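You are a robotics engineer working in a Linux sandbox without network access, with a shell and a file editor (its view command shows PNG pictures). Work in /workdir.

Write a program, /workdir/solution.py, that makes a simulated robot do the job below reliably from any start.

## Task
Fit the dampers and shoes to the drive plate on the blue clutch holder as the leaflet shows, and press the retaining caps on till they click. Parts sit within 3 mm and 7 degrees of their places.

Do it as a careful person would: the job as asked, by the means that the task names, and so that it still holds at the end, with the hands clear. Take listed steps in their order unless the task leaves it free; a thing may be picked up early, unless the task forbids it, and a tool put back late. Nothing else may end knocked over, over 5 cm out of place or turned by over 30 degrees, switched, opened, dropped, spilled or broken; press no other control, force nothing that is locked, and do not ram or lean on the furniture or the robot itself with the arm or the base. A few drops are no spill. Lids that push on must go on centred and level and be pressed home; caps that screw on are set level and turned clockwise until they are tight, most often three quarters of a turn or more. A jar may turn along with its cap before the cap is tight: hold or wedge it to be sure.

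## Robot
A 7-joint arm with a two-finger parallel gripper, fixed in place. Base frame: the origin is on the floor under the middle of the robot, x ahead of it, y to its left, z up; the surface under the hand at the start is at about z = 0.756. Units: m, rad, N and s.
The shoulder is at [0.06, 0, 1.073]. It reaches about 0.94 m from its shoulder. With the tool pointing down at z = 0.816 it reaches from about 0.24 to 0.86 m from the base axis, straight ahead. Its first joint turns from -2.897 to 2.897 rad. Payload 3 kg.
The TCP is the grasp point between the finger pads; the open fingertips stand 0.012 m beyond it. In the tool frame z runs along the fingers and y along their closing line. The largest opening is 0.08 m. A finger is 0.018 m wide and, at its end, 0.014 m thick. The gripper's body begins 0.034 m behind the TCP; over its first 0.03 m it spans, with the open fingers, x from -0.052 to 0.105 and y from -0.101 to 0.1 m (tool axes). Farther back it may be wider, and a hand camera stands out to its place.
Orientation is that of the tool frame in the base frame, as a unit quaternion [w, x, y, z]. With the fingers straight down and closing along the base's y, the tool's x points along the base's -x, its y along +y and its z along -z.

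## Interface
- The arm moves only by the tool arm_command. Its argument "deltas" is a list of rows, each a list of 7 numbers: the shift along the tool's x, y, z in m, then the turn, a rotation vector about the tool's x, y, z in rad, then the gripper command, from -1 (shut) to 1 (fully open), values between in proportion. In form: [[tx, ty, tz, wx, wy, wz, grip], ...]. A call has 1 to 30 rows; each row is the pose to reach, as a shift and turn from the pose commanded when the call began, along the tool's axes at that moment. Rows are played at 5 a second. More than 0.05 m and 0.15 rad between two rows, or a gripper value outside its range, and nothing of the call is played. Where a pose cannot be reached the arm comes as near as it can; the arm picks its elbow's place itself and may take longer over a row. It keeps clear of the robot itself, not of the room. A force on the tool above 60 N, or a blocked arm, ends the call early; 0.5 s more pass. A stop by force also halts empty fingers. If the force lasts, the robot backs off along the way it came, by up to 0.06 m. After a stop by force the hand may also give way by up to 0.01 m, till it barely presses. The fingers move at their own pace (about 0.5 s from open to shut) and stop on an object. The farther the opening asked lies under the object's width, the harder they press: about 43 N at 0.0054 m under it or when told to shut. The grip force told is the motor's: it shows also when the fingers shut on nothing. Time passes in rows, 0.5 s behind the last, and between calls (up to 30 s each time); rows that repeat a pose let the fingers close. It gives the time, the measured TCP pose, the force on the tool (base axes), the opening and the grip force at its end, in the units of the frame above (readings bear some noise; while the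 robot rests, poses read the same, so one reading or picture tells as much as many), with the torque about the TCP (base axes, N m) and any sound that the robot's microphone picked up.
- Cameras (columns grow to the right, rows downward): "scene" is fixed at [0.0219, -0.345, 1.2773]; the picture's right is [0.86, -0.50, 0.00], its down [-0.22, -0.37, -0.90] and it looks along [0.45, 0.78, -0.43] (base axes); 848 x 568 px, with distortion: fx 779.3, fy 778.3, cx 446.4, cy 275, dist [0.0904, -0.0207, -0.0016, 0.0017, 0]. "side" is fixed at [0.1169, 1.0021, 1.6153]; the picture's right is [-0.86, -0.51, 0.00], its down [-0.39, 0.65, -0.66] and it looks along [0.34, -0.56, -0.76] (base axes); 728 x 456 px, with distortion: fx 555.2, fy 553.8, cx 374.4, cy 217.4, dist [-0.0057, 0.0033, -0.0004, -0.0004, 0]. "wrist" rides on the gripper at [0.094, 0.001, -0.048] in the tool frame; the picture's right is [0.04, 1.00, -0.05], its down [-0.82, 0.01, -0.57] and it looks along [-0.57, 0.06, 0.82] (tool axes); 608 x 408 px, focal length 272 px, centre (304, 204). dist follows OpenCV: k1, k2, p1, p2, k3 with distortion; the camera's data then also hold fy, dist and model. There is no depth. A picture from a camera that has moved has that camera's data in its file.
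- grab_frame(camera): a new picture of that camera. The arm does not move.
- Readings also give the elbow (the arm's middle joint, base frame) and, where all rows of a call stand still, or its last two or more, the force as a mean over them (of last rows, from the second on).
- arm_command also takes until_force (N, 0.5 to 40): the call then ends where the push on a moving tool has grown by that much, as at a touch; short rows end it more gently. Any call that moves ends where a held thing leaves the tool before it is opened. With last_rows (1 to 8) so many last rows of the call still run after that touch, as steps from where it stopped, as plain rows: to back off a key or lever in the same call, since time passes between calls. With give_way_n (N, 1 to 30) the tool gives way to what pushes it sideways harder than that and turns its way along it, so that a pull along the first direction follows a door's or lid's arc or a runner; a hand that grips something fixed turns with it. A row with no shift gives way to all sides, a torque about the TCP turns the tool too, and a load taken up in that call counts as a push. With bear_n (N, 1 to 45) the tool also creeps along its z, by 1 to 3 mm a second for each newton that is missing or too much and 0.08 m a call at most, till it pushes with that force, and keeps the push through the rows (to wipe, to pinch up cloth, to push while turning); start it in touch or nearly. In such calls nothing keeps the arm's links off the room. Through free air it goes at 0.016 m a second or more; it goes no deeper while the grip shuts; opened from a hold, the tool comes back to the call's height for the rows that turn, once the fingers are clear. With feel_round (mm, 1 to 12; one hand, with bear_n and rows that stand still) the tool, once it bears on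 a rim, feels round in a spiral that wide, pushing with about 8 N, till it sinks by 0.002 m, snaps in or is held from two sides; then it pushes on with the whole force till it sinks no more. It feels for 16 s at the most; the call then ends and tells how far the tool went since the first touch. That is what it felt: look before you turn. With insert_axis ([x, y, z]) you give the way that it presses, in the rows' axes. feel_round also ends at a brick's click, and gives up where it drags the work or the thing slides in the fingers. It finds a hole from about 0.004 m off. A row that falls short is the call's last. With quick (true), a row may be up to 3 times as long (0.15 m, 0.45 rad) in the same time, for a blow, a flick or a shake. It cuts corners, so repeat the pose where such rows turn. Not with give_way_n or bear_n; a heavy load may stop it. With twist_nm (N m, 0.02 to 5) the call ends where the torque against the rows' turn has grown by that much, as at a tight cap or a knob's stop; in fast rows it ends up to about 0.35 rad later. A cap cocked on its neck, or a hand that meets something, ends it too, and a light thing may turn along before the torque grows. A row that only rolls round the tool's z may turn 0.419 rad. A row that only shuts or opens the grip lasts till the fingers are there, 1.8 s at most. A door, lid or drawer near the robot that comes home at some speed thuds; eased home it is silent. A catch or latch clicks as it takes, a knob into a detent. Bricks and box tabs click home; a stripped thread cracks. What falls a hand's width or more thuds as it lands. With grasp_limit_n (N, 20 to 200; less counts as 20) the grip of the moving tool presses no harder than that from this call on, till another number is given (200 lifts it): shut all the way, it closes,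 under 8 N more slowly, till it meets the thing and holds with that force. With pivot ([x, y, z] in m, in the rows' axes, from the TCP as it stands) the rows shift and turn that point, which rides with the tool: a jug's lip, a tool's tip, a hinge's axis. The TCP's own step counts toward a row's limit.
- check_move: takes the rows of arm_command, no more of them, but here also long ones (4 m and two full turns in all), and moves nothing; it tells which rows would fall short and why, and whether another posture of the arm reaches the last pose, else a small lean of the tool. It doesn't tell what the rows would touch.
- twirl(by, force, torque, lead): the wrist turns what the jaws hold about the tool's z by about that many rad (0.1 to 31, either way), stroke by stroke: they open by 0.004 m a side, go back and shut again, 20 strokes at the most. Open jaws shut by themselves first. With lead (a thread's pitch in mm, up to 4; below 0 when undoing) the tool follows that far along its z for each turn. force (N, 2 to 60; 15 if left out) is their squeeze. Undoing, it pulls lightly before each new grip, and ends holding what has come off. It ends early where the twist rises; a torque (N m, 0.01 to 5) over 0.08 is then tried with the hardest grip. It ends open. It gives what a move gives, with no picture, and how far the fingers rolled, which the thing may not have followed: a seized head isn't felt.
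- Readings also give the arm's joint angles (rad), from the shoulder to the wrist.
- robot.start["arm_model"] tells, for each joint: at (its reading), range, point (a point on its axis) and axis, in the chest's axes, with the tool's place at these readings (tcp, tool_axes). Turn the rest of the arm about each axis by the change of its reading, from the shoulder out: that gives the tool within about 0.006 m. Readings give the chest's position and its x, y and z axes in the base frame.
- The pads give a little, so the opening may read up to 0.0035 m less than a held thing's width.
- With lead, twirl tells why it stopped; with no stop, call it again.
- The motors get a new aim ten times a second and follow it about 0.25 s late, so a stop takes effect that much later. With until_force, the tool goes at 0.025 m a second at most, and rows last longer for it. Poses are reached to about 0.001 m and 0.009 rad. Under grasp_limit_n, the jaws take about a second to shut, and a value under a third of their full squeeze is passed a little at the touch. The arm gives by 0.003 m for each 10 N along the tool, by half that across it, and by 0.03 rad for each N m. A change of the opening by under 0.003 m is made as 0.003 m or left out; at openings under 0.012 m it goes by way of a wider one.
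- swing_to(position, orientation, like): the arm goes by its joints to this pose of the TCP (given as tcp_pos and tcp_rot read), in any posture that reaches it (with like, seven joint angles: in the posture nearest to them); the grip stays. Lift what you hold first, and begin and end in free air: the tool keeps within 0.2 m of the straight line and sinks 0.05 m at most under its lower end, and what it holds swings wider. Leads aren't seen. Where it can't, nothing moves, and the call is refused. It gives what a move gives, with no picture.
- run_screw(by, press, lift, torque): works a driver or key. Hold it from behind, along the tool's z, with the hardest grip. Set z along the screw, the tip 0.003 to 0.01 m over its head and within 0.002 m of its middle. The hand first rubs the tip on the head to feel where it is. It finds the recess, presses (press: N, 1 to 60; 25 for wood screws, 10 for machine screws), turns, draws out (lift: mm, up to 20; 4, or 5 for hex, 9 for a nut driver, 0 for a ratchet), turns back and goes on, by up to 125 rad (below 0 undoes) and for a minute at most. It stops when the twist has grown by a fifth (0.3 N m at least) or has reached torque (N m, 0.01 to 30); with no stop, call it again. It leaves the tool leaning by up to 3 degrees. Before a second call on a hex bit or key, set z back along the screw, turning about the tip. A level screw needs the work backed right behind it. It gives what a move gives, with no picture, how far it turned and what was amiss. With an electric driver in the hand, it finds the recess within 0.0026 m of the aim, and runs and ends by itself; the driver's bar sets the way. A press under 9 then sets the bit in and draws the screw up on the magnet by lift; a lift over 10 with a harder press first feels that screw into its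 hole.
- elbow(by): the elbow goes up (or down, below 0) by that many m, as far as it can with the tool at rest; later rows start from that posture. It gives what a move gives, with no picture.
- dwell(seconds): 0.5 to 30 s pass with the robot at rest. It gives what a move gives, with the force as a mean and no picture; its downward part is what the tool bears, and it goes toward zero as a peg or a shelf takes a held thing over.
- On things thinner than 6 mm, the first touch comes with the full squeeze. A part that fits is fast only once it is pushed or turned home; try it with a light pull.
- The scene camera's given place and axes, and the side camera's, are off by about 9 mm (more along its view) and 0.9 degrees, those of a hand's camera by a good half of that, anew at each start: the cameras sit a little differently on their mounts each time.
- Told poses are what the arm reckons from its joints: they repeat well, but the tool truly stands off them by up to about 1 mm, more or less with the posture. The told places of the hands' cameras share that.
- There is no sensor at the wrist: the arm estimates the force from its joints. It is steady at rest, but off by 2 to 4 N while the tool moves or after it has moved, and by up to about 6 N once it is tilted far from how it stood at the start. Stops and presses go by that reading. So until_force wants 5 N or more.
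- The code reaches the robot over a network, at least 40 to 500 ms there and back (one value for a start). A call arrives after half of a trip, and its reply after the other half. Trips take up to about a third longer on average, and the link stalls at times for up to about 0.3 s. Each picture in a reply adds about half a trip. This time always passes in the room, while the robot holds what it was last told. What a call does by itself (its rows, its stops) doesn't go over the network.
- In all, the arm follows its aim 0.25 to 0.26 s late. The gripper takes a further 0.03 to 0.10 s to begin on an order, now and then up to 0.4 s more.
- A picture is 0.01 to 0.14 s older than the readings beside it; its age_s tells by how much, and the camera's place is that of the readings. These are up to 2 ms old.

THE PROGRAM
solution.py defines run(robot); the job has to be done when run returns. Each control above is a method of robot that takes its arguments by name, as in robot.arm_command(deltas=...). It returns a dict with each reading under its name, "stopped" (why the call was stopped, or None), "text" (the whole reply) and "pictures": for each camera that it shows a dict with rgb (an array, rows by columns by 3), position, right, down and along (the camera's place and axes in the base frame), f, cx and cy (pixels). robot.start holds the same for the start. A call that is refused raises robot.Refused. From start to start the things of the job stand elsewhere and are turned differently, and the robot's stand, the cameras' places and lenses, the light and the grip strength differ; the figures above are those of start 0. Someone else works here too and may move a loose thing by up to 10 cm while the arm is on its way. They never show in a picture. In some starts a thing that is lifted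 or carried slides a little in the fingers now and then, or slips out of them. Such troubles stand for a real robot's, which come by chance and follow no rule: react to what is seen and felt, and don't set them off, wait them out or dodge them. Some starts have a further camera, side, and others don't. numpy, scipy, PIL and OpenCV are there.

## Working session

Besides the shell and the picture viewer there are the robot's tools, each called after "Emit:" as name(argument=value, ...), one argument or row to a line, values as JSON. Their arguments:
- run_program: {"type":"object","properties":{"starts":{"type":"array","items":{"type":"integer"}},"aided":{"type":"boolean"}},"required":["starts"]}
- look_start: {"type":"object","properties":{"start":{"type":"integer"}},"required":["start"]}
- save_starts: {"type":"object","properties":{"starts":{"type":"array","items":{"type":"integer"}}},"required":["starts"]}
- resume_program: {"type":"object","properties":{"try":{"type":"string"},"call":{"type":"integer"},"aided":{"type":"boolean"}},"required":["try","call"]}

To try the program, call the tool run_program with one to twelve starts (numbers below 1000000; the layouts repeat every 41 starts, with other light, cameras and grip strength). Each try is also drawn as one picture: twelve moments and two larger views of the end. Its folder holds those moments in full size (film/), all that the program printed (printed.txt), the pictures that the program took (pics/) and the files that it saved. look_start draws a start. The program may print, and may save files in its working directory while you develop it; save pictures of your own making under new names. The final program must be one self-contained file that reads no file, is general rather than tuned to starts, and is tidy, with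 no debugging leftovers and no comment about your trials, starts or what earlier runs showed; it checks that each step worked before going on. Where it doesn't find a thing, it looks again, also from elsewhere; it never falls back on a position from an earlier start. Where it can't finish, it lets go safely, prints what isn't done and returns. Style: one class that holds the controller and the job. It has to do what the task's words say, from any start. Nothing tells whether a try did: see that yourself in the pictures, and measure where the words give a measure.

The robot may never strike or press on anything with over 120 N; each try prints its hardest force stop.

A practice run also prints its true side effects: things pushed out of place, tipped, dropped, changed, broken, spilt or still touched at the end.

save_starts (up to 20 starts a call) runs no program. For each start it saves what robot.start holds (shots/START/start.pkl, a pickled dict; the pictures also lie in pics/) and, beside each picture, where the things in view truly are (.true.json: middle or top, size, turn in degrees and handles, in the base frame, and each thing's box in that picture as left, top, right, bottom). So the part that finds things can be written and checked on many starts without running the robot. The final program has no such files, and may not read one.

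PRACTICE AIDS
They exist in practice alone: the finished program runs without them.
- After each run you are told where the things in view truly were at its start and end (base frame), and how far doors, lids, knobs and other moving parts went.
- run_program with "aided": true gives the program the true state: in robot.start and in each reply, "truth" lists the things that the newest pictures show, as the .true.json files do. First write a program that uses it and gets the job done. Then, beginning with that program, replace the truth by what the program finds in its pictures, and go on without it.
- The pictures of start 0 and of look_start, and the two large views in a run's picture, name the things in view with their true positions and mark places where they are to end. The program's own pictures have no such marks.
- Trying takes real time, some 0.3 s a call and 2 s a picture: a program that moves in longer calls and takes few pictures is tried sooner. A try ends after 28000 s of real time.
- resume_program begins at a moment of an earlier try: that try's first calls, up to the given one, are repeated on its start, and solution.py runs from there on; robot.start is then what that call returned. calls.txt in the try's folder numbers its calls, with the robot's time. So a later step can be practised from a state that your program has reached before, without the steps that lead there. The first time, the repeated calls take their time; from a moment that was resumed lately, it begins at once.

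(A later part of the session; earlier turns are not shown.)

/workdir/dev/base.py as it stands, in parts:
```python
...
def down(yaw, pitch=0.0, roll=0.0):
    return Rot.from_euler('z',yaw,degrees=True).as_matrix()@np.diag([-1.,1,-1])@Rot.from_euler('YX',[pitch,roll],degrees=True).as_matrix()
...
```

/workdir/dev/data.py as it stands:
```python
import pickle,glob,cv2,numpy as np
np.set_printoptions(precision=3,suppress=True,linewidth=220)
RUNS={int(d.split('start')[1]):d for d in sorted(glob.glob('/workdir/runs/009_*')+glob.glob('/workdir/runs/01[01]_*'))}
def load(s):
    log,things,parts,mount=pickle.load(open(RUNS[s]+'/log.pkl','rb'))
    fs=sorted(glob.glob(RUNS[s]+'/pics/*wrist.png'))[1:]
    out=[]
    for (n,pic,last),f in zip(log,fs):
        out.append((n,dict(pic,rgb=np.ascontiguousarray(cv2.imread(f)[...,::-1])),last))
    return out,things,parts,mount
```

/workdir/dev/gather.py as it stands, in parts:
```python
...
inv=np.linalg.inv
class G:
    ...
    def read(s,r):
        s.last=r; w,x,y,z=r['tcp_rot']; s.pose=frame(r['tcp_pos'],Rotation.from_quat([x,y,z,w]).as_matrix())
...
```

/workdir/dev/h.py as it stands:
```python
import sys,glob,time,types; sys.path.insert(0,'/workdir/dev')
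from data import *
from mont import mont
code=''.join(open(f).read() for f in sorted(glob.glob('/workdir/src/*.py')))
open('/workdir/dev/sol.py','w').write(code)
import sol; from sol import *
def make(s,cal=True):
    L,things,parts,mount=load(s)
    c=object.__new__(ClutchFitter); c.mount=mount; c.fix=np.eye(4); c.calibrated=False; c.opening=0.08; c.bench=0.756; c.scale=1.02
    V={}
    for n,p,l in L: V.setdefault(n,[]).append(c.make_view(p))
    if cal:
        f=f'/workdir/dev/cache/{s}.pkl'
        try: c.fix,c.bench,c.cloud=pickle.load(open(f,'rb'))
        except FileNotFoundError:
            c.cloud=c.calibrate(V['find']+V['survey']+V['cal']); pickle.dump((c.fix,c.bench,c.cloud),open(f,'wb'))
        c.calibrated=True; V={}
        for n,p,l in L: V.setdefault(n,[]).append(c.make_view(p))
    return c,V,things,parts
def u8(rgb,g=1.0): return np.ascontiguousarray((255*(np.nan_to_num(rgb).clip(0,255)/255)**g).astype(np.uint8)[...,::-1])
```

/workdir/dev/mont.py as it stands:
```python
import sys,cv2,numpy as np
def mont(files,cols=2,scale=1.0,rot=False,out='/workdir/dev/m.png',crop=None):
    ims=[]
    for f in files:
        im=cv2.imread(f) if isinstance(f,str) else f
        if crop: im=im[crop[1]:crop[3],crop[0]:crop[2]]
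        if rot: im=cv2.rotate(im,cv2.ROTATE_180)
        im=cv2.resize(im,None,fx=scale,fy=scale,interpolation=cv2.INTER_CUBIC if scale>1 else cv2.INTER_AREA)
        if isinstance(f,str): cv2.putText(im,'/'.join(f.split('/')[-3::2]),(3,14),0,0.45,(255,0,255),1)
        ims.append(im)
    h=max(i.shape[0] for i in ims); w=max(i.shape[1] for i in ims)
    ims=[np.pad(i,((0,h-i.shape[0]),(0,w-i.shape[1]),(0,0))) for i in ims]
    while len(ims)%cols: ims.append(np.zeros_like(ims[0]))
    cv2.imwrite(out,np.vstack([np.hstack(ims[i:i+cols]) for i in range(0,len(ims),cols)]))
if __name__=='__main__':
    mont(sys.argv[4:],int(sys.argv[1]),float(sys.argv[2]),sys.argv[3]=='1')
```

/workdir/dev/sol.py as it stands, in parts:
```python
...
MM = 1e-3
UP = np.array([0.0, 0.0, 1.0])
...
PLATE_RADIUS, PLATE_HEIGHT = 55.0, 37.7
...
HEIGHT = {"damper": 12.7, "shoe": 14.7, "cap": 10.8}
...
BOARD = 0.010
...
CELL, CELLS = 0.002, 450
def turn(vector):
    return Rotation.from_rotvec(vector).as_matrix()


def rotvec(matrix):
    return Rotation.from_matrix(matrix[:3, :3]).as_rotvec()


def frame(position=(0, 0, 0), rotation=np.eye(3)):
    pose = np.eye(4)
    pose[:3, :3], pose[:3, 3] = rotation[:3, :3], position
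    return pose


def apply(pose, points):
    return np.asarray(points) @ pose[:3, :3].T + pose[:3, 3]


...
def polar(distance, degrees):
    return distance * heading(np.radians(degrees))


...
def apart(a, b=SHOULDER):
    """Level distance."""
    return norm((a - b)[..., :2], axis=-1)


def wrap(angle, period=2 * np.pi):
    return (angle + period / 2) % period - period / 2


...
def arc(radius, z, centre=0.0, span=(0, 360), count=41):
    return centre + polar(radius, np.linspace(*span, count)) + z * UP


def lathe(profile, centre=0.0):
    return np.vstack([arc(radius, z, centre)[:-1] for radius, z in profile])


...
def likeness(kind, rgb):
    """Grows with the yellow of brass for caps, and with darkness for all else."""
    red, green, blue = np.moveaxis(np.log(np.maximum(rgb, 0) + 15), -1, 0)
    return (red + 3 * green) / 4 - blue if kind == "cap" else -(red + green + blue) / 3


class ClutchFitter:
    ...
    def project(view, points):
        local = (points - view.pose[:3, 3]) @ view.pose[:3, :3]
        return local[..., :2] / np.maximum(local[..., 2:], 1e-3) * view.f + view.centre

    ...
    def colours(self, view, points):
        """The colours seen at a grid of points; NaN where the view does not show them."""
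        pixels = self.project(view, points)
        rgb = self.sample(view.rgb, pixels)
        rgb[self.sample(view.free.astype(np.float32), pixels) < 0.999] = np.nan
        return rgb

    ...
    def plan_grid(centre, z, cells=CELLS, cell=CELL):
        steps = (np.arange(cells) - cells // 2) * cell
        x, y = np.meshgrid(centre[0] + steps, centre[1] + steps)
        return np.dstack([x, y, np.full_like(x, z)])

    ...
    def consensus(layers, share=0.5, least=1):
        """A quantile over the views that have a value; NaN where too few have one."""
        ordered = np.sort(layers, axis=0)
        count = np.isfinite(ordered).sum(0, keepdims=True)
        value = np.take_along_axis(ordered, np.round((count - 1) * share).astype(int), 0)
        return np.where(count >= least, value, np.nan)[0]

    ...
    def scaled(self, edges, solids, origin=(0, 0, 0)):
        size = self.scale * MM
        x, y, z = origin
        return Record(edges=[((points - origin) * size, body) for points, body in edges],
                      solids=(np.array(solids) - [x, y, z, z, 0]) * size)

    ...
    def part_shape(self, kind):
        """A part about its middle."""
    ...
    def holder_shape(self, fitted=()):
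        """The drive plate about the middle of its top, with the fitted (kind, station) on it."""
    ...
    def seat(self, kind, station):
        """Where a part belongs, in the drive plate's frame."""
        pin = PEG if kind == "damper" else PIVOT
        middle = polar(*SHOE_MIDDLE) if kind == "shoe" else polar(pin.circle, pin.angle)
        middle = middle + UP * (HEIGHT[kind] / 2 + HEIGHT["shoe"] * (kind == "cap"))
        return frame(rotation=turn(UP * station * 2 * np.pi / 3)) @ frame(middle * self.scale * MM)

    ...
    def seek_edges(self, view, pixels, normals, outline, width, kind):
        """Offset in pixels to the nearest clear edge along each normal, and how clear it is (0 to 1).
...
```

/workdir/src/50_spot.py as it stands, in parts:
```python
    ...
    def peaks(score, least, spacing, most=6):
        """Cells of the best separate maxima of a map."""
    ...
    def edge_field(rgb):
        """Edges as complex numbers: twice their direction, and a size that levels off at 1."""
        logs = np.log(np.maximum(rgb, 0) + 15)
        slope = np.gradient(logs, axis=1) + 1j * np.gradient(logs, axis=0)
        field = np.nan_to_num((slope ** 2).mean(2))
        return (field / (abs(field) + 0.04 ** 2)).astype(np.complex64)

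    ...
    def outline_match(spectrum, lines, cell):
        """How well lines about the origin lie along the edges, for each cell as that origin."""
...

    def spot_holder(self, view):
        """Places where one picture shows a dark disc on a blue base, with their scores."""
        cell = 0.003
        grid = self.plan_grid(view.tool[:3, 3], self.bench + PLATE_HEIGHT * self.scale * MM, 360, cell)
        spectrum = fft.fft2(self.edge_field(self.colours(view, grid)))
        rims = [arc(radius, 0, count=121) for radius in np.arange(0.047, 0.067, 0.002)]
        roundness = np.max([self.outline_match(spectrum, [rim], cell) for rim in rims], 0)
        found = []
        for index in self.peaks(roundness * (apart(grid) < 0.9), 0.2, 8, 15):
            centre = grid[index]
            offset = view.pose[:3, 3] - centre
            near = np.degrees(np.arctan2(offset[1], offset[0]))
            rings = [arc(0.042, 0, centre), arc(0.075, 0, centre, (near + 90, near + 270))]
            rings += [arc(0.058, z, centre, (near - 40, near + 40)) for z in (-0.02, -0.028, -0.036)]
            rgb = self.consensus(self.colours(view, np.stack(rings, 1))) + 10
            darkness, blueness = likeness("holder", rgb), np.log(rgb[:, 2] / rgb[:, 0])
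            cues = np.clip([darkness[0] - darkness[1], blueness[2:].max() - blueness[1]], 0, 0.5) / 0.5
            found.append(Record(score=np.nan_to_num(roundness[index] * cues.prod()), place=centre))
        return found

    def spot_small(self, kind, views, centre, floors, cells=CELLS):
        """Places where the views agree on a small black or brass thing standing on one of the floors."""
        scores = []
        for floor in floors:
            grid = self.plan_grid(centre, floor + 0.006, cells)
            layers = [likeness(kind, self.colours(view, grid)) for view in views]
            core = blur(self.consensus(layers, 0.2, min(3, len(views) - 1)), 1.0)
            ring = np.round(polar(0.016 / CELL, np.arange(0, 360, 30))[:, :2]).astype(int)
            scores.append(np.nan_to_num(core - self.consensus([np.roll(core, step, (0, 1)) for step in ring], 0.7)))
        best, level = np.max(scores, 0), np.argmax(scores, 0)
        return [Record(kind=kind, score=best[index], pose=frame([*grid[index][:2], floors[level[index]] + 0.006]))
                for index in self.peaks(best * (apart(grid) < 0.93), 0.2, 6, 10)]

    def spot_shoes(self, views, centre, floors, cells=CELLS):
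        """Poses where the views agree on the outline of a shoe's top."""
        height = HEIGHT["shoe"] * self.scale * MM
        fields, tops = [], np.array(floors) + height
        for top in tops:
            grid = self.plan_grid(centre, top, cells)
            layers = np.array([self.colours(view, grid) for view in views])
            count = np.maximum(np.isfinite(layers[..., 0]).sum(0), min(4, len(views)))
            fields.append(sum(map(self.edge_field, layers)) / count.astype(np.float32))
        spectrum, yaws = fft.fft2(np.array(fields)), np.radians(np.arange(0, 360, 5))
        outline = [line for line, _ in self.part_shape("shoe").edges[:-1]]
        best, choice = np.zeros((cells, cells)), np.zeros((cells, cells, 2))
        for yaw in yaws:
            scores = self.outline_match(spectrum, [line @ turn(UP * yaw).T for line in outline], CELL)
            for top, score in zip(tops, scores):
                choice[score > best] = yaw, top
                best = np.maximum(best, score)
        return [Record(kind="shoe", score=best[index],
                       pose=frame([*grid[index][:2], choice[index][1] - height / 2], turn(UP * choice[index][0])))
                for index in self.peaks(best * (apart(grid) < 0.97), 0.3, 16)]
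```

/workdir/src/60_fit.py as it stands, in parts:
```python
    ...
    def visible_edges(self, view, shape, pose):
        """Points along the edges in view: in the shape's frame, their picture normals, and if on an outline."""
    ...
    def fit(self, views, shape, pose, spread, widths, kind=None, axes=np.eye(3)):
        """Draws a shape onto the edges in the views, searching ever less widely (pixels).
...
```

```bash
cd /workdir && python - <<'E'
p='src/50_spot.py'; s=open(p).read()
a=s.index('    def spot_holder'); b=s.index('    def spot_small')
s=s[:a]+'''    def spot_holder(self, views):
        """The place where the views best agree on a dark disc on a blue base, or None."""
        cell, places, scores = 0.003, [], []
        rims = [arc(radius, 0, count=121) for radius in np.arange(0.047, 0.067, 0.002)]
        for view in views:
            grid = self.plan_grid(view.tool[:3, 3], self.bench + PLATE_HEIGHT * self.scale * MM, 360, cell)
            spectrum = fft.fft2(self.edge_field(self.colours(view, grid)))
            roundness = np.max([self.outline_match(spectrum, [rim], cell) for rim in rims], 0)
            for index in self.peaks(roundness * (apart(grid) < 0.9), 0.2, 8, 15):
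                place = grid[index]
                offset = view.pose[:3, 3] - place
                near = np.degrees(np.arctan2(offset[1], offset[0]))
                rings = [arc(0.042, 0, place), arc(0.075, 0, place, (near + 90, near + 270))]
                rings += [arc(0.058, z, place, (near - 40, near + 40)) for z in (-0.02, -0.028, -0.036)]
                rgb = self.consensus(self.colours(view, np.stack(rings, 1))) + 10
                dark, blue = likeness("holder", rgb), np.log(rgb[:, 2] / rgb[:, 0])
                cues = np.clip(np.nan_to_num([dark[0] - dark[1], blue[2:].max() - blue[1]]), 0.1, 0.5) / 0.5
                places.append(place)
                scores.append(roundness[index] ** 2 * cues.prod())
        if not places:
            return None
        places = np.array(places)
        votes = (apart(places[:, None], places) < 0.02) * np.array(scores)
        best = votes[votes.sum(1).argmax()]
        self.dbg = best.sum(), votes.sum(1)[apart(places, best @ places / best.sum()) > 0.05].max(initial=0)
        return best @ places / best.sum() if best.sum() > 0.2 else None

'''+s[b:]
a=s.index('    def spot_shoes')
s=s[:a]+'''    def match_shoes(self, views, planes, cells):
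        """Poses at which the views agree on the outline of a shoe's top in one of the planes."""
        grid, fields = self.plan_grid((0, 0), 0, cells), []
        for plane in planes:
            points = apply(plane, grid)
            layers = np.array([self.colours(view, points) for view in views])
            count = np.maximum(np.isfinite(layers[..., 0]).sum(0), min(4, len(views)))
            fields.append(sum(map(self.edge_field, layers)) / count.astype(np.float32))
        spectrum = fft.fft2(np.array(fields))
        outline = [line for line, _ in self.part_shape("shoe").edges[:-1]]
        best, yaws, level = np.zeros((cells, cells)), np.zeros((cells, cells)), np.zeros((cells, cells), int)
        for yaw in np.radians(np.arange(0, 360, 5)):
            scores = self.outline_match(spectrum, [line @ turn(UP * yaw).T for line in outline], CELL)
            better = scores.max(0) > best
            best[better], yaws[better], level[better] = scores[:, better].max(0), yaw, scores[:, better].argmax(0)
        sunk = HEIGHT["shoe"] / 2 * self.scale * MM * UP
        return [Record(kind="shoe", score=best[at], pose=planes[level[at]] @ frame(grid[at] - sunk, turn(UP * yaws[at])))
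                for at in self.peaks(best, 0.2, 16, 8)]

    def spot_shoe_near(self, views, place):
        """The best pose, flat or leaning, of a shoe whose middle is about at a place."""
        leans = [np.zeros(3), *polar(0.17, np.arange(0, 360, 60)), *polar(0.35, np.arange(0, 360, 40))]
        planes = [frame(place + UP * z, turn(lean)) for lean in leans for z in (0.002, 0.007, 0.012)]
        return self.match_shoes(views, planes, 64)[:1]

    def spot_shoes(self, views, centre):
        level = np.array([*centre[:2], self.bench + (BOARD + HEIGHT["shoe"] * self.scale * MM) / 2])
        rough = self.match_shoes(views, [frame(level + UP * z) for z in (0.002, 0.007, 0.012)], CELLS)
        return [shoe for guess in rough for shoe in self.spot_shoe_near(views, np.r_[guess.pose[:2, 3], level[2]])]
'''
open(p,'w').write(s)
E
cat > dev/t6.py <<'E'
from h import *
for s in (list(map(int,sys.argv[1:])) or sorted(RUNS)):
    c,V,things,parts=make(s,False); H=np.array(things[0]['centre']); out=f'{s} H'
    def hh(v):
        p=c.spot_holder(v); return ' [%.2f/%.2f e%.0f]'%(*c.dbg,-1 if p is None else apart(p,H)*1e3)
    out+=hh(V['find'])
    c,V,things,parts=make(s); out+=hh(V['cal']); t=time.time()
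    T=np.array([p['centre'] for p in parts if p['name']=='clutch shoe'])
    f=c.spot_shoes(V['survey'],H)
    f=[k for k in f if apart(k.pose[:3,3],H)>0.062]
    d=np.array([apart(k.pose[:3,3],T) for k in f]); tol=0.012
    out+=f' | '+' '.join('%.2f'%max([k.score for k,e in zip(f,d[:,j]) if e<tol]+[0]) for j in range(3))+' /%.2f'%max([k.score for k,e in zip(f,d.min(1)) if e>0.03]+[0])
    print(out,'%.1fs'%(time.time()-t),flush=True)
E
cd dev && python t6.py 2>&1 | grep -v Warn
```

```text
0 H [0.22/0.05 e8] [1.85/0.03 e1] | 0.69 0.67 0.68 /0.48 3.1s
1 H [0.57/0.14 e12] [1.76/0.08 e1] | 0.73 0.78 0.75 /0.39 3.1s
2 H [1.42/0.03 e4] [2.03/0.17 e1] | 0.56 0.65 0.68 /0.43 3.2s
4 H [1.31/0.06 e3] [2.63/0.18 e1] | 0.67 0.65 0.62 /0.43 3.1s
5 H [1.03/0.07 e6] [2.43/0.08 e1] | 0.74 0.69 0.64 /0.46 3.2s
6 H [1.02/0.13 e5] [0.99/0.13 e2] | 0.69 0.70 0.62 /0.47 3.2s
8 H [0.60/0.05 e5] [2.02/0.10 e0] | 0.67 0.70 0.64 /0.60 3.1s
9 H [0.63/0.08 e13] [0.98/0.05 e2] | 0.58 0.64 0.62 /0.44 3.1s
11 H [1.08/0.03 e8] [0.99/0.14 e0] | 0.71 0.65 0.70 /0.44 3.0s
12 H [0.16/0.08 e-1] [0.67/0.09 e1] | 0.62 0.68 0.62 /0.42 3.0s
13 H [1.45/0.07 e8] [2.67/0.06 e2] | 0.65 0.60 0.65 /0.38 3.0s
15 H [1.28/0.11 e3] [2.05/0.15 e1] | 0.70 0.65 0.72 /0.44 3.0s
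19 H [1.26/0.16 e8] [1.44/0.06 e1] | 0.66 0.68 0.57 /0.59 3.0s
20 H [1.34/0.07 e2] [1.19/0.19 e1] | 0.69 0.76 0.69 /0.43 3.1s
21 H [0.85/0.17 e4] [1.26/0.06 e0] | 0.59 0.64 0.75 /0.44 3.2s
22 H [0.54/0.05 e13] [1.77/0.06 e1] | 0.69 0.77 0.65 /0.44 3.1s
23 H [0.73/0.10 e5] [0.77/0.18 e0] | 0.64 0.70 0.71 /0.38 3.1s
27 H [0.72/0.13 e2] [1.92/0.12 e0] | 0.61 0.68 0.67 /0.50 3.2s
28 H [0.78/0.02 e19] [1.56/0.06 e1] | 0.54 0.68 0.57 /0.58 3.1s
29 H [1.29/0.03 e6] [2.08/0.06 e1] | 0.57 0.69 0.48 /0.44 3.1s
30 H [1.46/0.03 e66] [3.30/0.08 e1] | 0.72 0.64 0.62 /0.40 3.0s
31 H [0.84/0.26 e3] [0.78/0.08 e1] | 0.62 0.67 0.50 /0.50 3.2s
32 H [0.97/0.11 e7] [1.81/0.06 e1] | 0.48 0.54 0.61 /0.45 3.2s
34 H [0.73/0.04 e3] [1.21/0.08 e0] | 0.63 0.63 0.55 /0.39 3.1s
35 H [0.86/0.12 e9] [1.57/0.17 e1] | 0.61 0.67 0.59 /0.44 3.2s
36 H [0.57/0.14 e15] [0.81/0.07 e3] | 0.56 0.63 0.59 /0.47 3.0s
39 H [1.29/0.19 e4] [1.03/0.07 e1] | 0.73 0.63 0.72 /0.41 3.1s
40 H [1.12/0.12 e8] [0.74/0.05 e0] | 0.66 0.64 0.70 /0.52 3.0s
```

```bash
cd /workdir && cat >> src/60_fit.py <<'E'

    def measure_holder(self, views, place, fitted, scale_doubt):
        """The drive plate's pose from its rough place; of like turns, the one that bears the fitted parts."""
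        shape = self.holder_shape(fitted)
        round_part = Record(edges=shape.edges[:2], solids=shape.solids[:1])
        rough = self.fit(views, round_part, frame(place), [0.005, 0.005, 0.001, 0, 0, 0, scale_doubt], (6, 4, 3, 2, 2))
        self.scale *= rough.factor
        shape = self.holder_shape(fitted)
        marks = Record(edges=shape.edges[2:], solids=self.holder_shape().solids)
        for kind, station in fitted:
            marks.edges += [(apply(self.seat(kind, station), line), body) for line, body in self.part_shape(kind).edges]
        turned = [self.fit(views[::2], marks, frame(rough.pose[:3, 3], turn(UP * yaw)), [0, 0, 0, 0, 0, 0.05, 0], (3, 1.5, 1))
                  for yaw in np.radians(np.arange(0, 360 if fitted else 120, 4))]
        pose = max(turned, key=lambda result: result.support).pose
        result = self.fit(views, shape, pose, [0.003, 0.003, 0.003, 0, 0, 0.05, scale_doubt], (3, 2, 2, 1.5, 1.5, 1, 1, 1))
        self.scale *= result.factor
        self.dbg = sorted([round(t.support, 2) for t in turned if abs(wrap(rotvec(t.pose)[2] - rotvec(pose)[2], 2 * np.pi / 3)) > 0.03])[-1], max(t.support for t in turned)
        return result

    def measure_part(self, views, guess):
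        """A loose part's full pose from a rough one; a small part may stand, lie or be upside down."""
        kind, shape = guess.kind, self.part_shape(guess.kind)
        if kind == "shoe":
            result = self.fit(views, shape, guess.pose, [0.003] * 3 + [0.1] * 3 + [0], (3, 2, 2, 1.5, 1.5, 1, 1, 1))
            return Record(kind=kind, pose=result.pose, score=result.support)
        results = []
        for lean in [np.zeros(3), polar(np.pi, 0), *polar(np.pi / 2, np.arange(0, 360, 30))]:
            free = 0.3 if abs(norm(lean) - np.pi / 2) < 0.1 else 0
            start = frame(guess.pose[:3, 3], turn(lean))
            results.append(self.fit(views, shape, start, [0.003] * 3 + [free] * 3 + [0], (4, 3, 2, 2, 1.5, 1, 1), kind))
        self.dbg = [round(r.support, 2) for r in results[:2]] + [round(max(r.support for r in results[2:]), 2)]
        best = max(results, key=lambda result: result.support)
        return Record(kind=kind, pose=best.pose, score=best.support)
E
cat >> dev/h.py <<'E'
def draw(c,v,shape,pose,k=4,pad=12,size=None):
    P,n,o=c.visible_edges(v,shape,pose); al=c.project(v,apply(pose,np.vstack([e for e,_ in shape.edges])))
    lo=(al.min(0)-pad); hi=(al.max(0)+pad); mid=(lo+hi)/2
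    if size: k=size/max(hi-lo)
    else: size=int(max(hi-lo)*k)
    M=np.array([[k,0,size/2-k*mid[0]],[0,k,size/2-k*mid[1]]])
    im=cv2.warpAffine(u8(v.rgb,0.7),M,(size,size),flags=cv2.INTER_CUBIC)
    if len(P):
      for p in c.project(v,apply(pose,P))@M[:,:2].T+M[:,2]: cv2.circle(im,tuple(np.round(p*16).astype(int).tolist()),10,(0,0,255),-1,cv2.LINE_AA,4)
    return np.ascontiguousarray(im[::-1,::-1])
def label(im,t): cv2.putText(im,t,(3,13),0,0.45,(255,0,255),1); return im
NAME={'rubber damper':'damper','retaining cap':'cap','clutch shoe':'shoe'}
E
cat > dev/t8.py <<'E'
from h import *
for s in (list(map(int,sys.argv[1:])) or sorted(RUNS)):
    c,V,things,parts=make(s); H=np.array(things[0]['centre']); t=time.time()
    r=c.measure_holder(V['cal'],c.spot_holder(V['cal']),(),0.05)
    pickle.dump((c.scale,r.pose),open(f'cache/H{s}.pkl','wb'))
    print(s,'sup %.2f'%r.support,np.round(c.dbg,2),'e',((r.pose[:3,3]-H)[:2]*1e3).round(1),'h %.1f'%((r.pose[2,3]-c.bench)/c.scale*1e3),'yaw %.1f'%(np.degrees(wrap(rotvec(r.pose)[2]-np.radians(things[0]['yaw']),2*np.pi/3))),'s %.3f %.1f'%(c.scale,things[0]['size'][0]/c.scale*1e3),'%.1fs'%(time.time()-t),end=' | ')
    T=np.array([p['centre'] for p in parts if p['name']=='clutch shoe'])
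    f=[c.measure_part(V['survey'],g) for g in c.spot_shoes(V['survey'],H)]
    f=[k for k in f if apart(k.pose[:3,3],H)>0.062]
    d=np.array([apart(k.pose[:3,3],T) for k in f]); tol=0.012
    print(' '.join('%.2f'%max([k.score for k,e in zip(f,d[:,j]) if e<tol]+[0]) for j in range(3))+' /%.2f'%max([k.score for k,e in zip(f,d.min(1)) if e>0.03]+[0]),flush=True)
E
cd dev && python t8.py 2>&1 | grep -v Warn
```

```text
0 sup 0.53 [0.25 0.33] e [-0.1 -0.1] h 36.6 yaw -29.5 s 1.008 113.1 1.8s | 0.52 0.55 0.58 /0.40
1 sup 0.57 [0.12 0.43] e [0.7 0.3] h 36.5 yaw -29.6 s 1.027 112.9 1.8s | 0.67 0.65 0.72 /0.38
2 sup 0.57 [0.14 0.41] e [-0.2  0.3] h 36.7 yaw -30.4 s 1.108 113.7 1.7s | 0.59 0.63 0.56 /0.40
4 sup 0.61 [0.14 0.48] e [ 0.6 -0.1] h 36.4 yaw -29.6 s 1.080 113.0 1.6s | 0.72 0.70 0.65 /0.46
5 sup 0.55 [0.15 0.44] e [-0.1 -0.3] h 36.3 yaw -30.2 s 1.079 113.1 1.8s | 0.58 0.58 0.61 /0.43
6 sup 0.62 [0.26 0.46] e [ 0.2 -1. ] h 36.2 yaw -30.5 s 0.997 113.4 1.7s | 0.68 0.73 0.63 /0.48
8 sup 0.63 [0.16 0.49] e [0.5 0.1] h 36.2 yaw -29.7 s 1.058 113.4 1.8s | 0.63 0.64 0.67 /0.46
9 sup 0.54 [0.25 0.34] e [ 0.8 -0.5] h 36.5 yaw -29.7 s 0.968 113.6 1.6s | 0.49 0.47 0.44 /0.39
11 sup 0.64 [0.2 0.5] e [-0.1 -0.3] h 36.5 yaw -30.5 s 0.979 113.4 1.7s | 0.69 0.72 0.69 /0.43
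12 sup 0.60 [0.31 0.41] e [-0.1 -0. ] h 36.4 yaw -30.4 s 0.976 112.7 1.6s | 0.62 0.59 0.61 /0.42
13 sup 0.47 [0.22 0.33] e [-0.8  0.8] h 36.7 yaw -30.3 s 1.071 113.9 1.8s | 0.44 0.53 0.47 /0.41
15 sup 0.58 [0.15 0.44] e [0.1 0.1] h 36.7 yaw -30.0 s 1.072 113.8 1.8s | 0.57 0.57 0.60 /0.39
19 sup 0.57 [0.13 0.4 ] e [ 0.2 -0.1] h 36.5 yaw -30.2 s 1.004 113.6 1.7s | 0.56 0.57 0.53 /0.44
20 sup 0.65 [0.21 0.53] e [-0.3 -0.5] h 36.2 yaw -29.9 s 1.012 113.6 1.7s | 0.70 0.69 0.69 /0.45
21 sup 0.61 [0.27 0.38] e [ 0.1 -0.4] h 36.1 yaw -29.6 s 1.077 113.3 1.9s | 0.77 0.69 0.74 /0.40
22 sup 0.45 [0.16 0.35] e [-0.7  0.6] h 36.6 yaw -29.9 s 1.044 113.1 1.8s | 0.41 0.48 0.47 /0.44
23 sup 0.49 [0.26 0.31] e [-0.2  0.2] h 36.1 yaw -29.7 s 0.994 112.6 1.8s | 0.47 0.54 0.52 /0.35
27 sup 0.60 [0.18 0.51] e [-0.4  0. ] h 36.3 yaw -29.9 s 1.068 113.3 2.0s | 0.64 0.62 0.68 /0.38
28 sup 0.47 [0.15 0.19] e [0.2 0.2] h 36.7 yaw -30.4 s 1.101 113.5 1.9s | 0.55 0.57 0.63 /0.45
29 sup 0.50 [0.14 0.39] e [-0.  -0.8] h 36.7 yaw -30.4 s 1.062 113.0 1.9s | 0.46 0.51 0.53 /0.38
30 sup 0.53 [0.16 0.4 ] e [-0.1  0.8] h 36.5 yaw -29.5 s 1.022 113.5 1.7s | 0.56 0.55 0.56 /0.42
31 sup 0.49 [0.26 0.29] e [0.7 0.4] h 36.1 yaw -30.7 s 0.970 113.4 1.7s | 0.44 0.44 0.49 /0.45
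32 sup 0.61 [0.25 0.51] e [0.3 0.3] h 36.5 yaw -29.7 s 1.107 112.9 1.8s | 0.60 0.64 0.62 /0.35
34 sup 0.60 [0.15 0.46] e [-0.6 -0.5] h 36.3 yaw -30.1 s 0.965 112.9 1.7s | 0.62 0.59 0.56 /0.36
35 sup 0.47 [0.17 0.24] e [-1.4 -0.1] h 36.5 yaw -29.6 s 1.085 113.3 2.0s | 0.52 0.51 0.50 /0.30
36 sup 0.28 [0.22 0.22] e [-1.3 -1.9] h 34.6 yaw -31.4 s 0.980 110.2 1.6s | 0.48 0.54 0.53 /0.45
39 sup 0.56 [0.14 0.42] e [-0.2 -0.5] h 36.3 yaw -30.1 s 1.008 113.1 1.7s | 0.58 0.56 0.58 /0.40
40 sup 0.63 [0.28 0.47] e [-0.1  0.4] h 36.5 yaw -29.8 s 0.978 113.6 1.8s | 0.68 0.66 0.59 /0.49
```

```bash
cd /workdir/dev && cat > t9.py <<'E'
from h import *
ims=[]
for s,k in((20,3),(20,4)):
    c,V,things,parts=make(s); c.scale,pose=pickle.load(open(f'cache/H{s}.pkl','rb'))
    ims.append(draw(c,V['cal'][k],c.holder_shape(),pose,size=900,pad=8))
mont(ims,2)
E
python t9.py
```

```text
(no output)
```

View /workdir/dev/m.png

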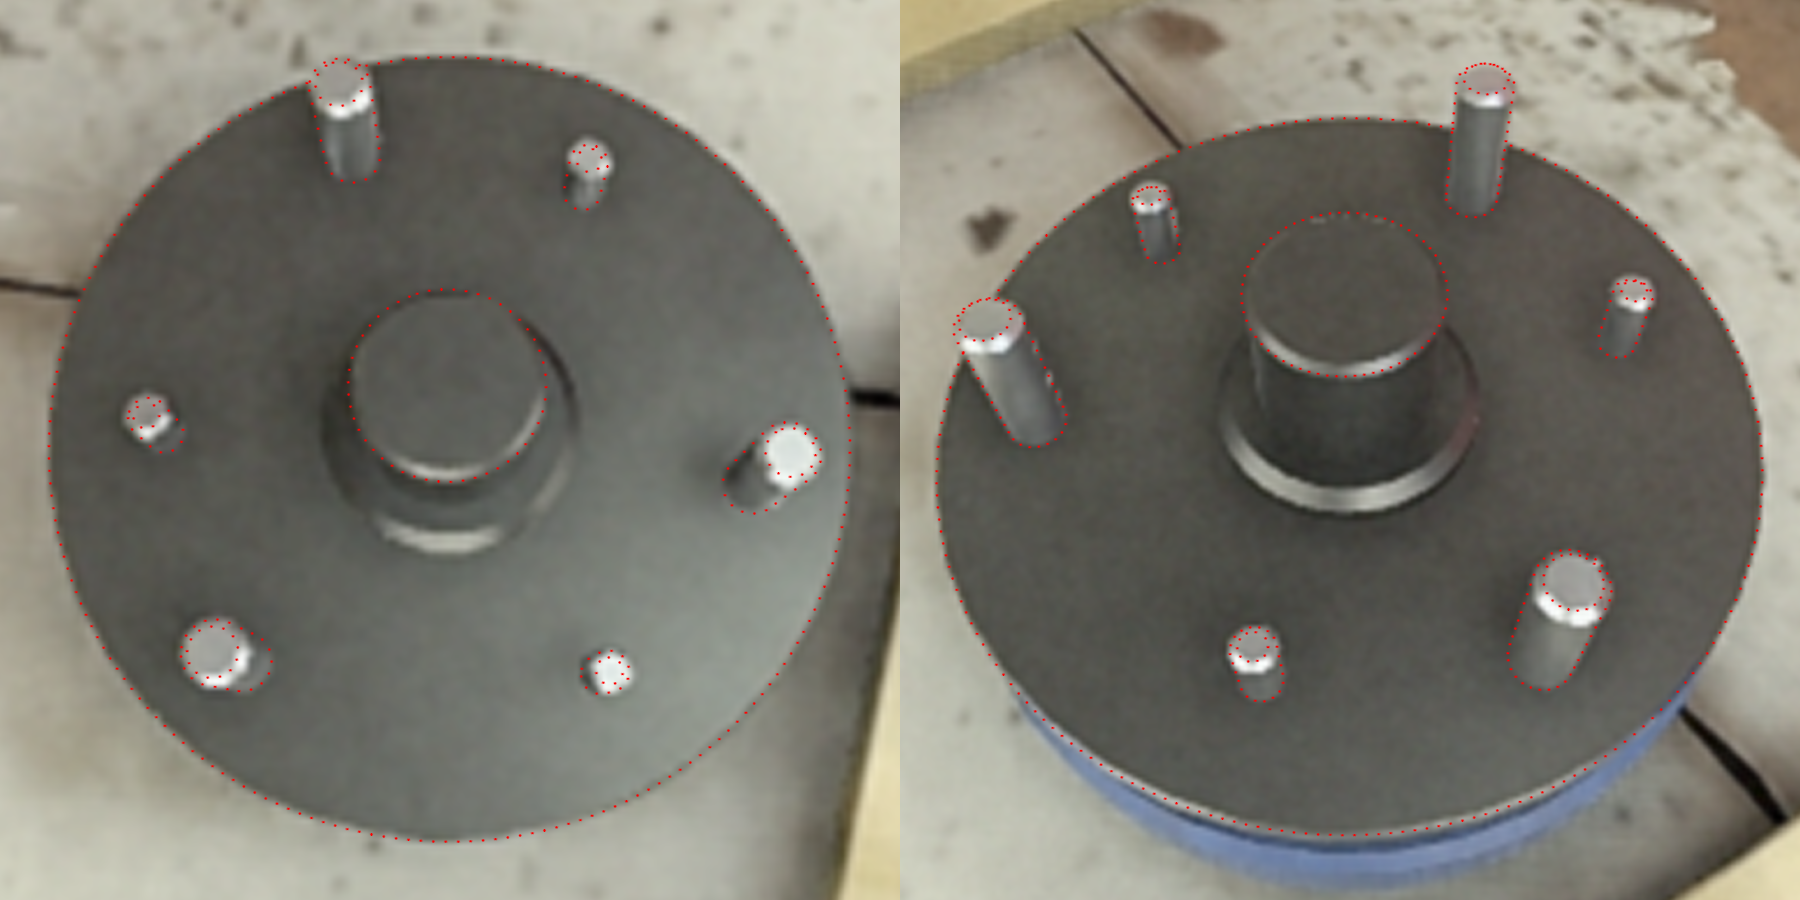

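```bash
cd /workdir/dev && cat > dims.py <<'E'
from h import *
def refine(items,build,p,names,widths=(1.5,1,1,.8,.8,.7,.7),slack=[3e-4]*3+[2e-3]*3):
    # items: list of (c,views,pose,free7)
    p=np.array(p,float)
    own={}
    for w in widths:
        N=np.eye(len(p))*1; b=np.zeros(len(p)); sup=[]
        for it,(c,views,pose,free) in enumerate(items):
            sh=build(c,p); r=c.fit(views,sh,pose,free,(w,w)); pose=r.pose; c.scale*=r.factor; items[it]=(c,views,pose,free); sh=build(c,p)
            A0=np.vstack([e for e,_ in sh.edges]); dA=np.stack([(np.vstack([e for e,_ in build(c,p+np.eye(len(p))[k]*.01).edges])-A0)/.01 for k in range(len(p))],-1)
            K=len(p); Ns=np.zeros((K+7,K+7)); bs=np.zeros(K+7); Ns[K:,K:]=np.diag(np.maximum(free,1e-7)**-2.)
            for v in views:
                r=c.fit([v],sh,pose,slack+[0],(w,w)); T=r.pose; sup.append(r.support)
                Ps=[];ns=[];ds=[];o=0
                for e,body in sh.edges:
                    d=dA[o:o+len(e)]; o+=len(e)
                    P,n,_=c.visible_edges(v,Record(edges=[(e,body)],solids=sh.solids),T)
                    if len(P): Ps.append(P); ns.append(n); ds.append(d[cKDTree(e).query(P)[1]])
                if not Ps: continue
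                P=apply(T,np.vstack(Ps)); n=np.vstack(ns); d=np.concatenate(ds)
                off,cl=c.seek_edges(v,c.project(v,P),n,None,w,None); wt=cl/(1+(off/(0.6*w+.1))**2)**2/w**2
                L=apply(inv(v.pose),P); sl=(np.c_[n,-(n*L[:,:2]).sum(1)/L[:,2]]*v.f/L[:,2:])@v.pose[:3,:3].T; arm=P-T[:3,3]
                J6=np.c_[sl,np.cross(arm,sl)]; J=np.c_[np.einsum('ni,nik->nk',sl@T[:3,:3],d),J6,(sl*arm).sum(1)]
                pr=np.diag(np.array(slack)**-2.); cur=np.r_[T[:3,3]-pose[:3,3],rotvec(T[:3,:3]@pose[:3,:3].T)]
                A=J6.T@(J6*wt[:,None])+pr; B=J.T@(J6*wt[:,None]); g=J6.T@(off*wt)-pr@cur
                Ns+=J.T@(J*wt[:,None])-B@inv(A)@B.T; bs+=J.T@(off*wt)-B@inv(A)@g
            M=Ns[:K,K:]@inv(Ns[K:,K:]); N+=Ns[:K,:K]-M@Ns[K:,:K]; b+=bs[:K]-M@bs[K:]
        p+=np.linalg.solve(N,b); print('%.3f'%np.mean(sup),dict(zip(names.split(),p.round(2).tolist())),flush=True)
    return p
if __name__=='__main__':
    good=[0,1,2,4,5,6,8,11,12,15,19,20,27,32,34,39,40]; items=[]; S={}
    for s in good:
        c,V,things,parts=make(s); c.scale,pose=pickle.load(open(f'cache/H{s}.pkl','rb'))
        for t in [things[0]]+parts:
            if t['tilt']==0: S.setdefault(t['name'],[]).append(np.array(t['size'])/c.scale*1e3)
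        pose[2,3]=c.bench; items.append((c,V['cal'],pose,[.003,.003,.0003,0,0,.05,.05]))
    print({k:np.mean(v,0) for k,v in S.items()})
    def holder(c,p):
        R,zr,rh,zh,ch,zp,r1,z1,c1,R2,a2,r2,z2,c2,rf=p
        e=[(arc(R,zr,count=121),False),(lathe([(rh,zp+2),(rh,zh-ch),(rh-ch,zh)]),True),(arc(rh,zh-ch),False),(arc(rh-ch,zh),False),(arc(rf,zp),False)]; so=[(0,0,0,zh-ch,rh),(0,0,0,zp+1.5,rf-.5)]
        for k in range(3):
            for f,r,z,cc in((polar(42,120*k),r1,z1,c1),(polar(R2,120*k+a2),r2,z2,c2)):
                e+=[(lathe([(r,zp),(r,z-cc),(r-cc,z)],f),True)]; so.append((*f[:2],0,z,r))
        return c.scaled(e,so)
    p=refine(items,holder,[55,36.4,12,62.3,1,37.2,3.9,60.3,1,39.07,72,2.57,49,.8,17.3],'R zr rh zh ch zp r1 z1 c1 R2 a2 r2 z2 c2 rf')
    print(np.mean([load(s)[1][0]['size'][0]/it[0].scale for s,it in zip(good,items)]))
E
python dims.py
```

```text
{'clutch holder': array([113.266, 113.266,  62.37 ]), 'rubber damper': array([12.724, 12.724, 12.724]), 'clutch shoe': array([56.152, 64.475, 14.655]), 'retaining cap': array([14.668, 14.668, 10.85 ])}
0.614 {'R': 54.98, 'zr': 36.42, 'rh': 11.89, 'zh': 62.44, 'ch': 1.02, 'zp': 37.22, 'r1': 3.94, 'z1': 60.25, 'c1': 1.56, 'R2': 39.11, 'a2': 71.99, 'r2': 2.66, 'z2': 48.73, 'c2': 0.64, 'rf': 17.3}
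0.583 {'R': 55.01, 'zr': 36.38, 'rh': 11.86, 'zh': 62.53, 'ch': 1.09, 'zp': 37.2, 'r1': 3.96, 'z1': 59.71, 'c1': 1.16, 'R2': 39.12, 'a2': 71.99, 'r2': 2.71, 'z2': 48.55, 'c2': 0.49, 'rf': 17.32}
0.593 {'R': 55.04, 'zr': 36.38, 'rh': 11.85, 'zh': 62.58, 'ch': 1.13, 'zp': 37.21, 'r1': 3.97, 'z1': 59.39, 'c1': 0.86, 'R2': 39.12, 'a2': 71.99, 'r2': 2.73, 'z2': 48.47, 'c2': 0.39, 'rf': 17.36}
0.568 {'R': 55.06, 'zr': 36.39, 'rh': 11.85, 'zh': 62.64, 'ch': 1.15, 'zp': 37.23, 'r1': 3.98, 'z1': 59.3, 'c1': 0.74, 'R2': 39.12, 'a2': 71.99, 'r2': 2.75, 'z2': 48.41, 'c2': 0.28, 'rf': 17.41}
0.571 {'R': 55.08, 'zr': 36.41, 'rh': 11.84, 'zh': 62.69, 'ch': 1.16, 'zp': 37.27, 'r1': 3.98, 'z1': 59.29, 'c1': 0.69, 'R2': 39.12, 'a2': 72.0, 'r2': 2.76, 'z2': 48.37, 'c2': 0.2, 'rf': 17.47}
0.556 {'R': 55.1, 'zr': 36.44, 'rh': 11.84, 'zh': 62.75, 'ch': 1.17, 'zp': 37.33, 'r1': 3.99, 'z1': 59.31, 'c1': 0.64, 'R2': 39.11, 'a2': 72.0, 'r2': 2.76, 'z2': 48.35, 'c2': 0.12, 'rf': 17.53}
0.558 {'R': 55.11, 'zr': 36.48, 'rh': 11.84, 'zh': 62.8, 'ch': 1.17, 'zp': 37.39, 'r1': 3.99, 'z1': 59.33, 'c1': 0.62, 'R2': 39.11, 'a2': 72.0, 'r2': 2.77, 'z2': 48.37, 'c2': 0.09, 'rf': 17.58}
0.1133348795314455
```

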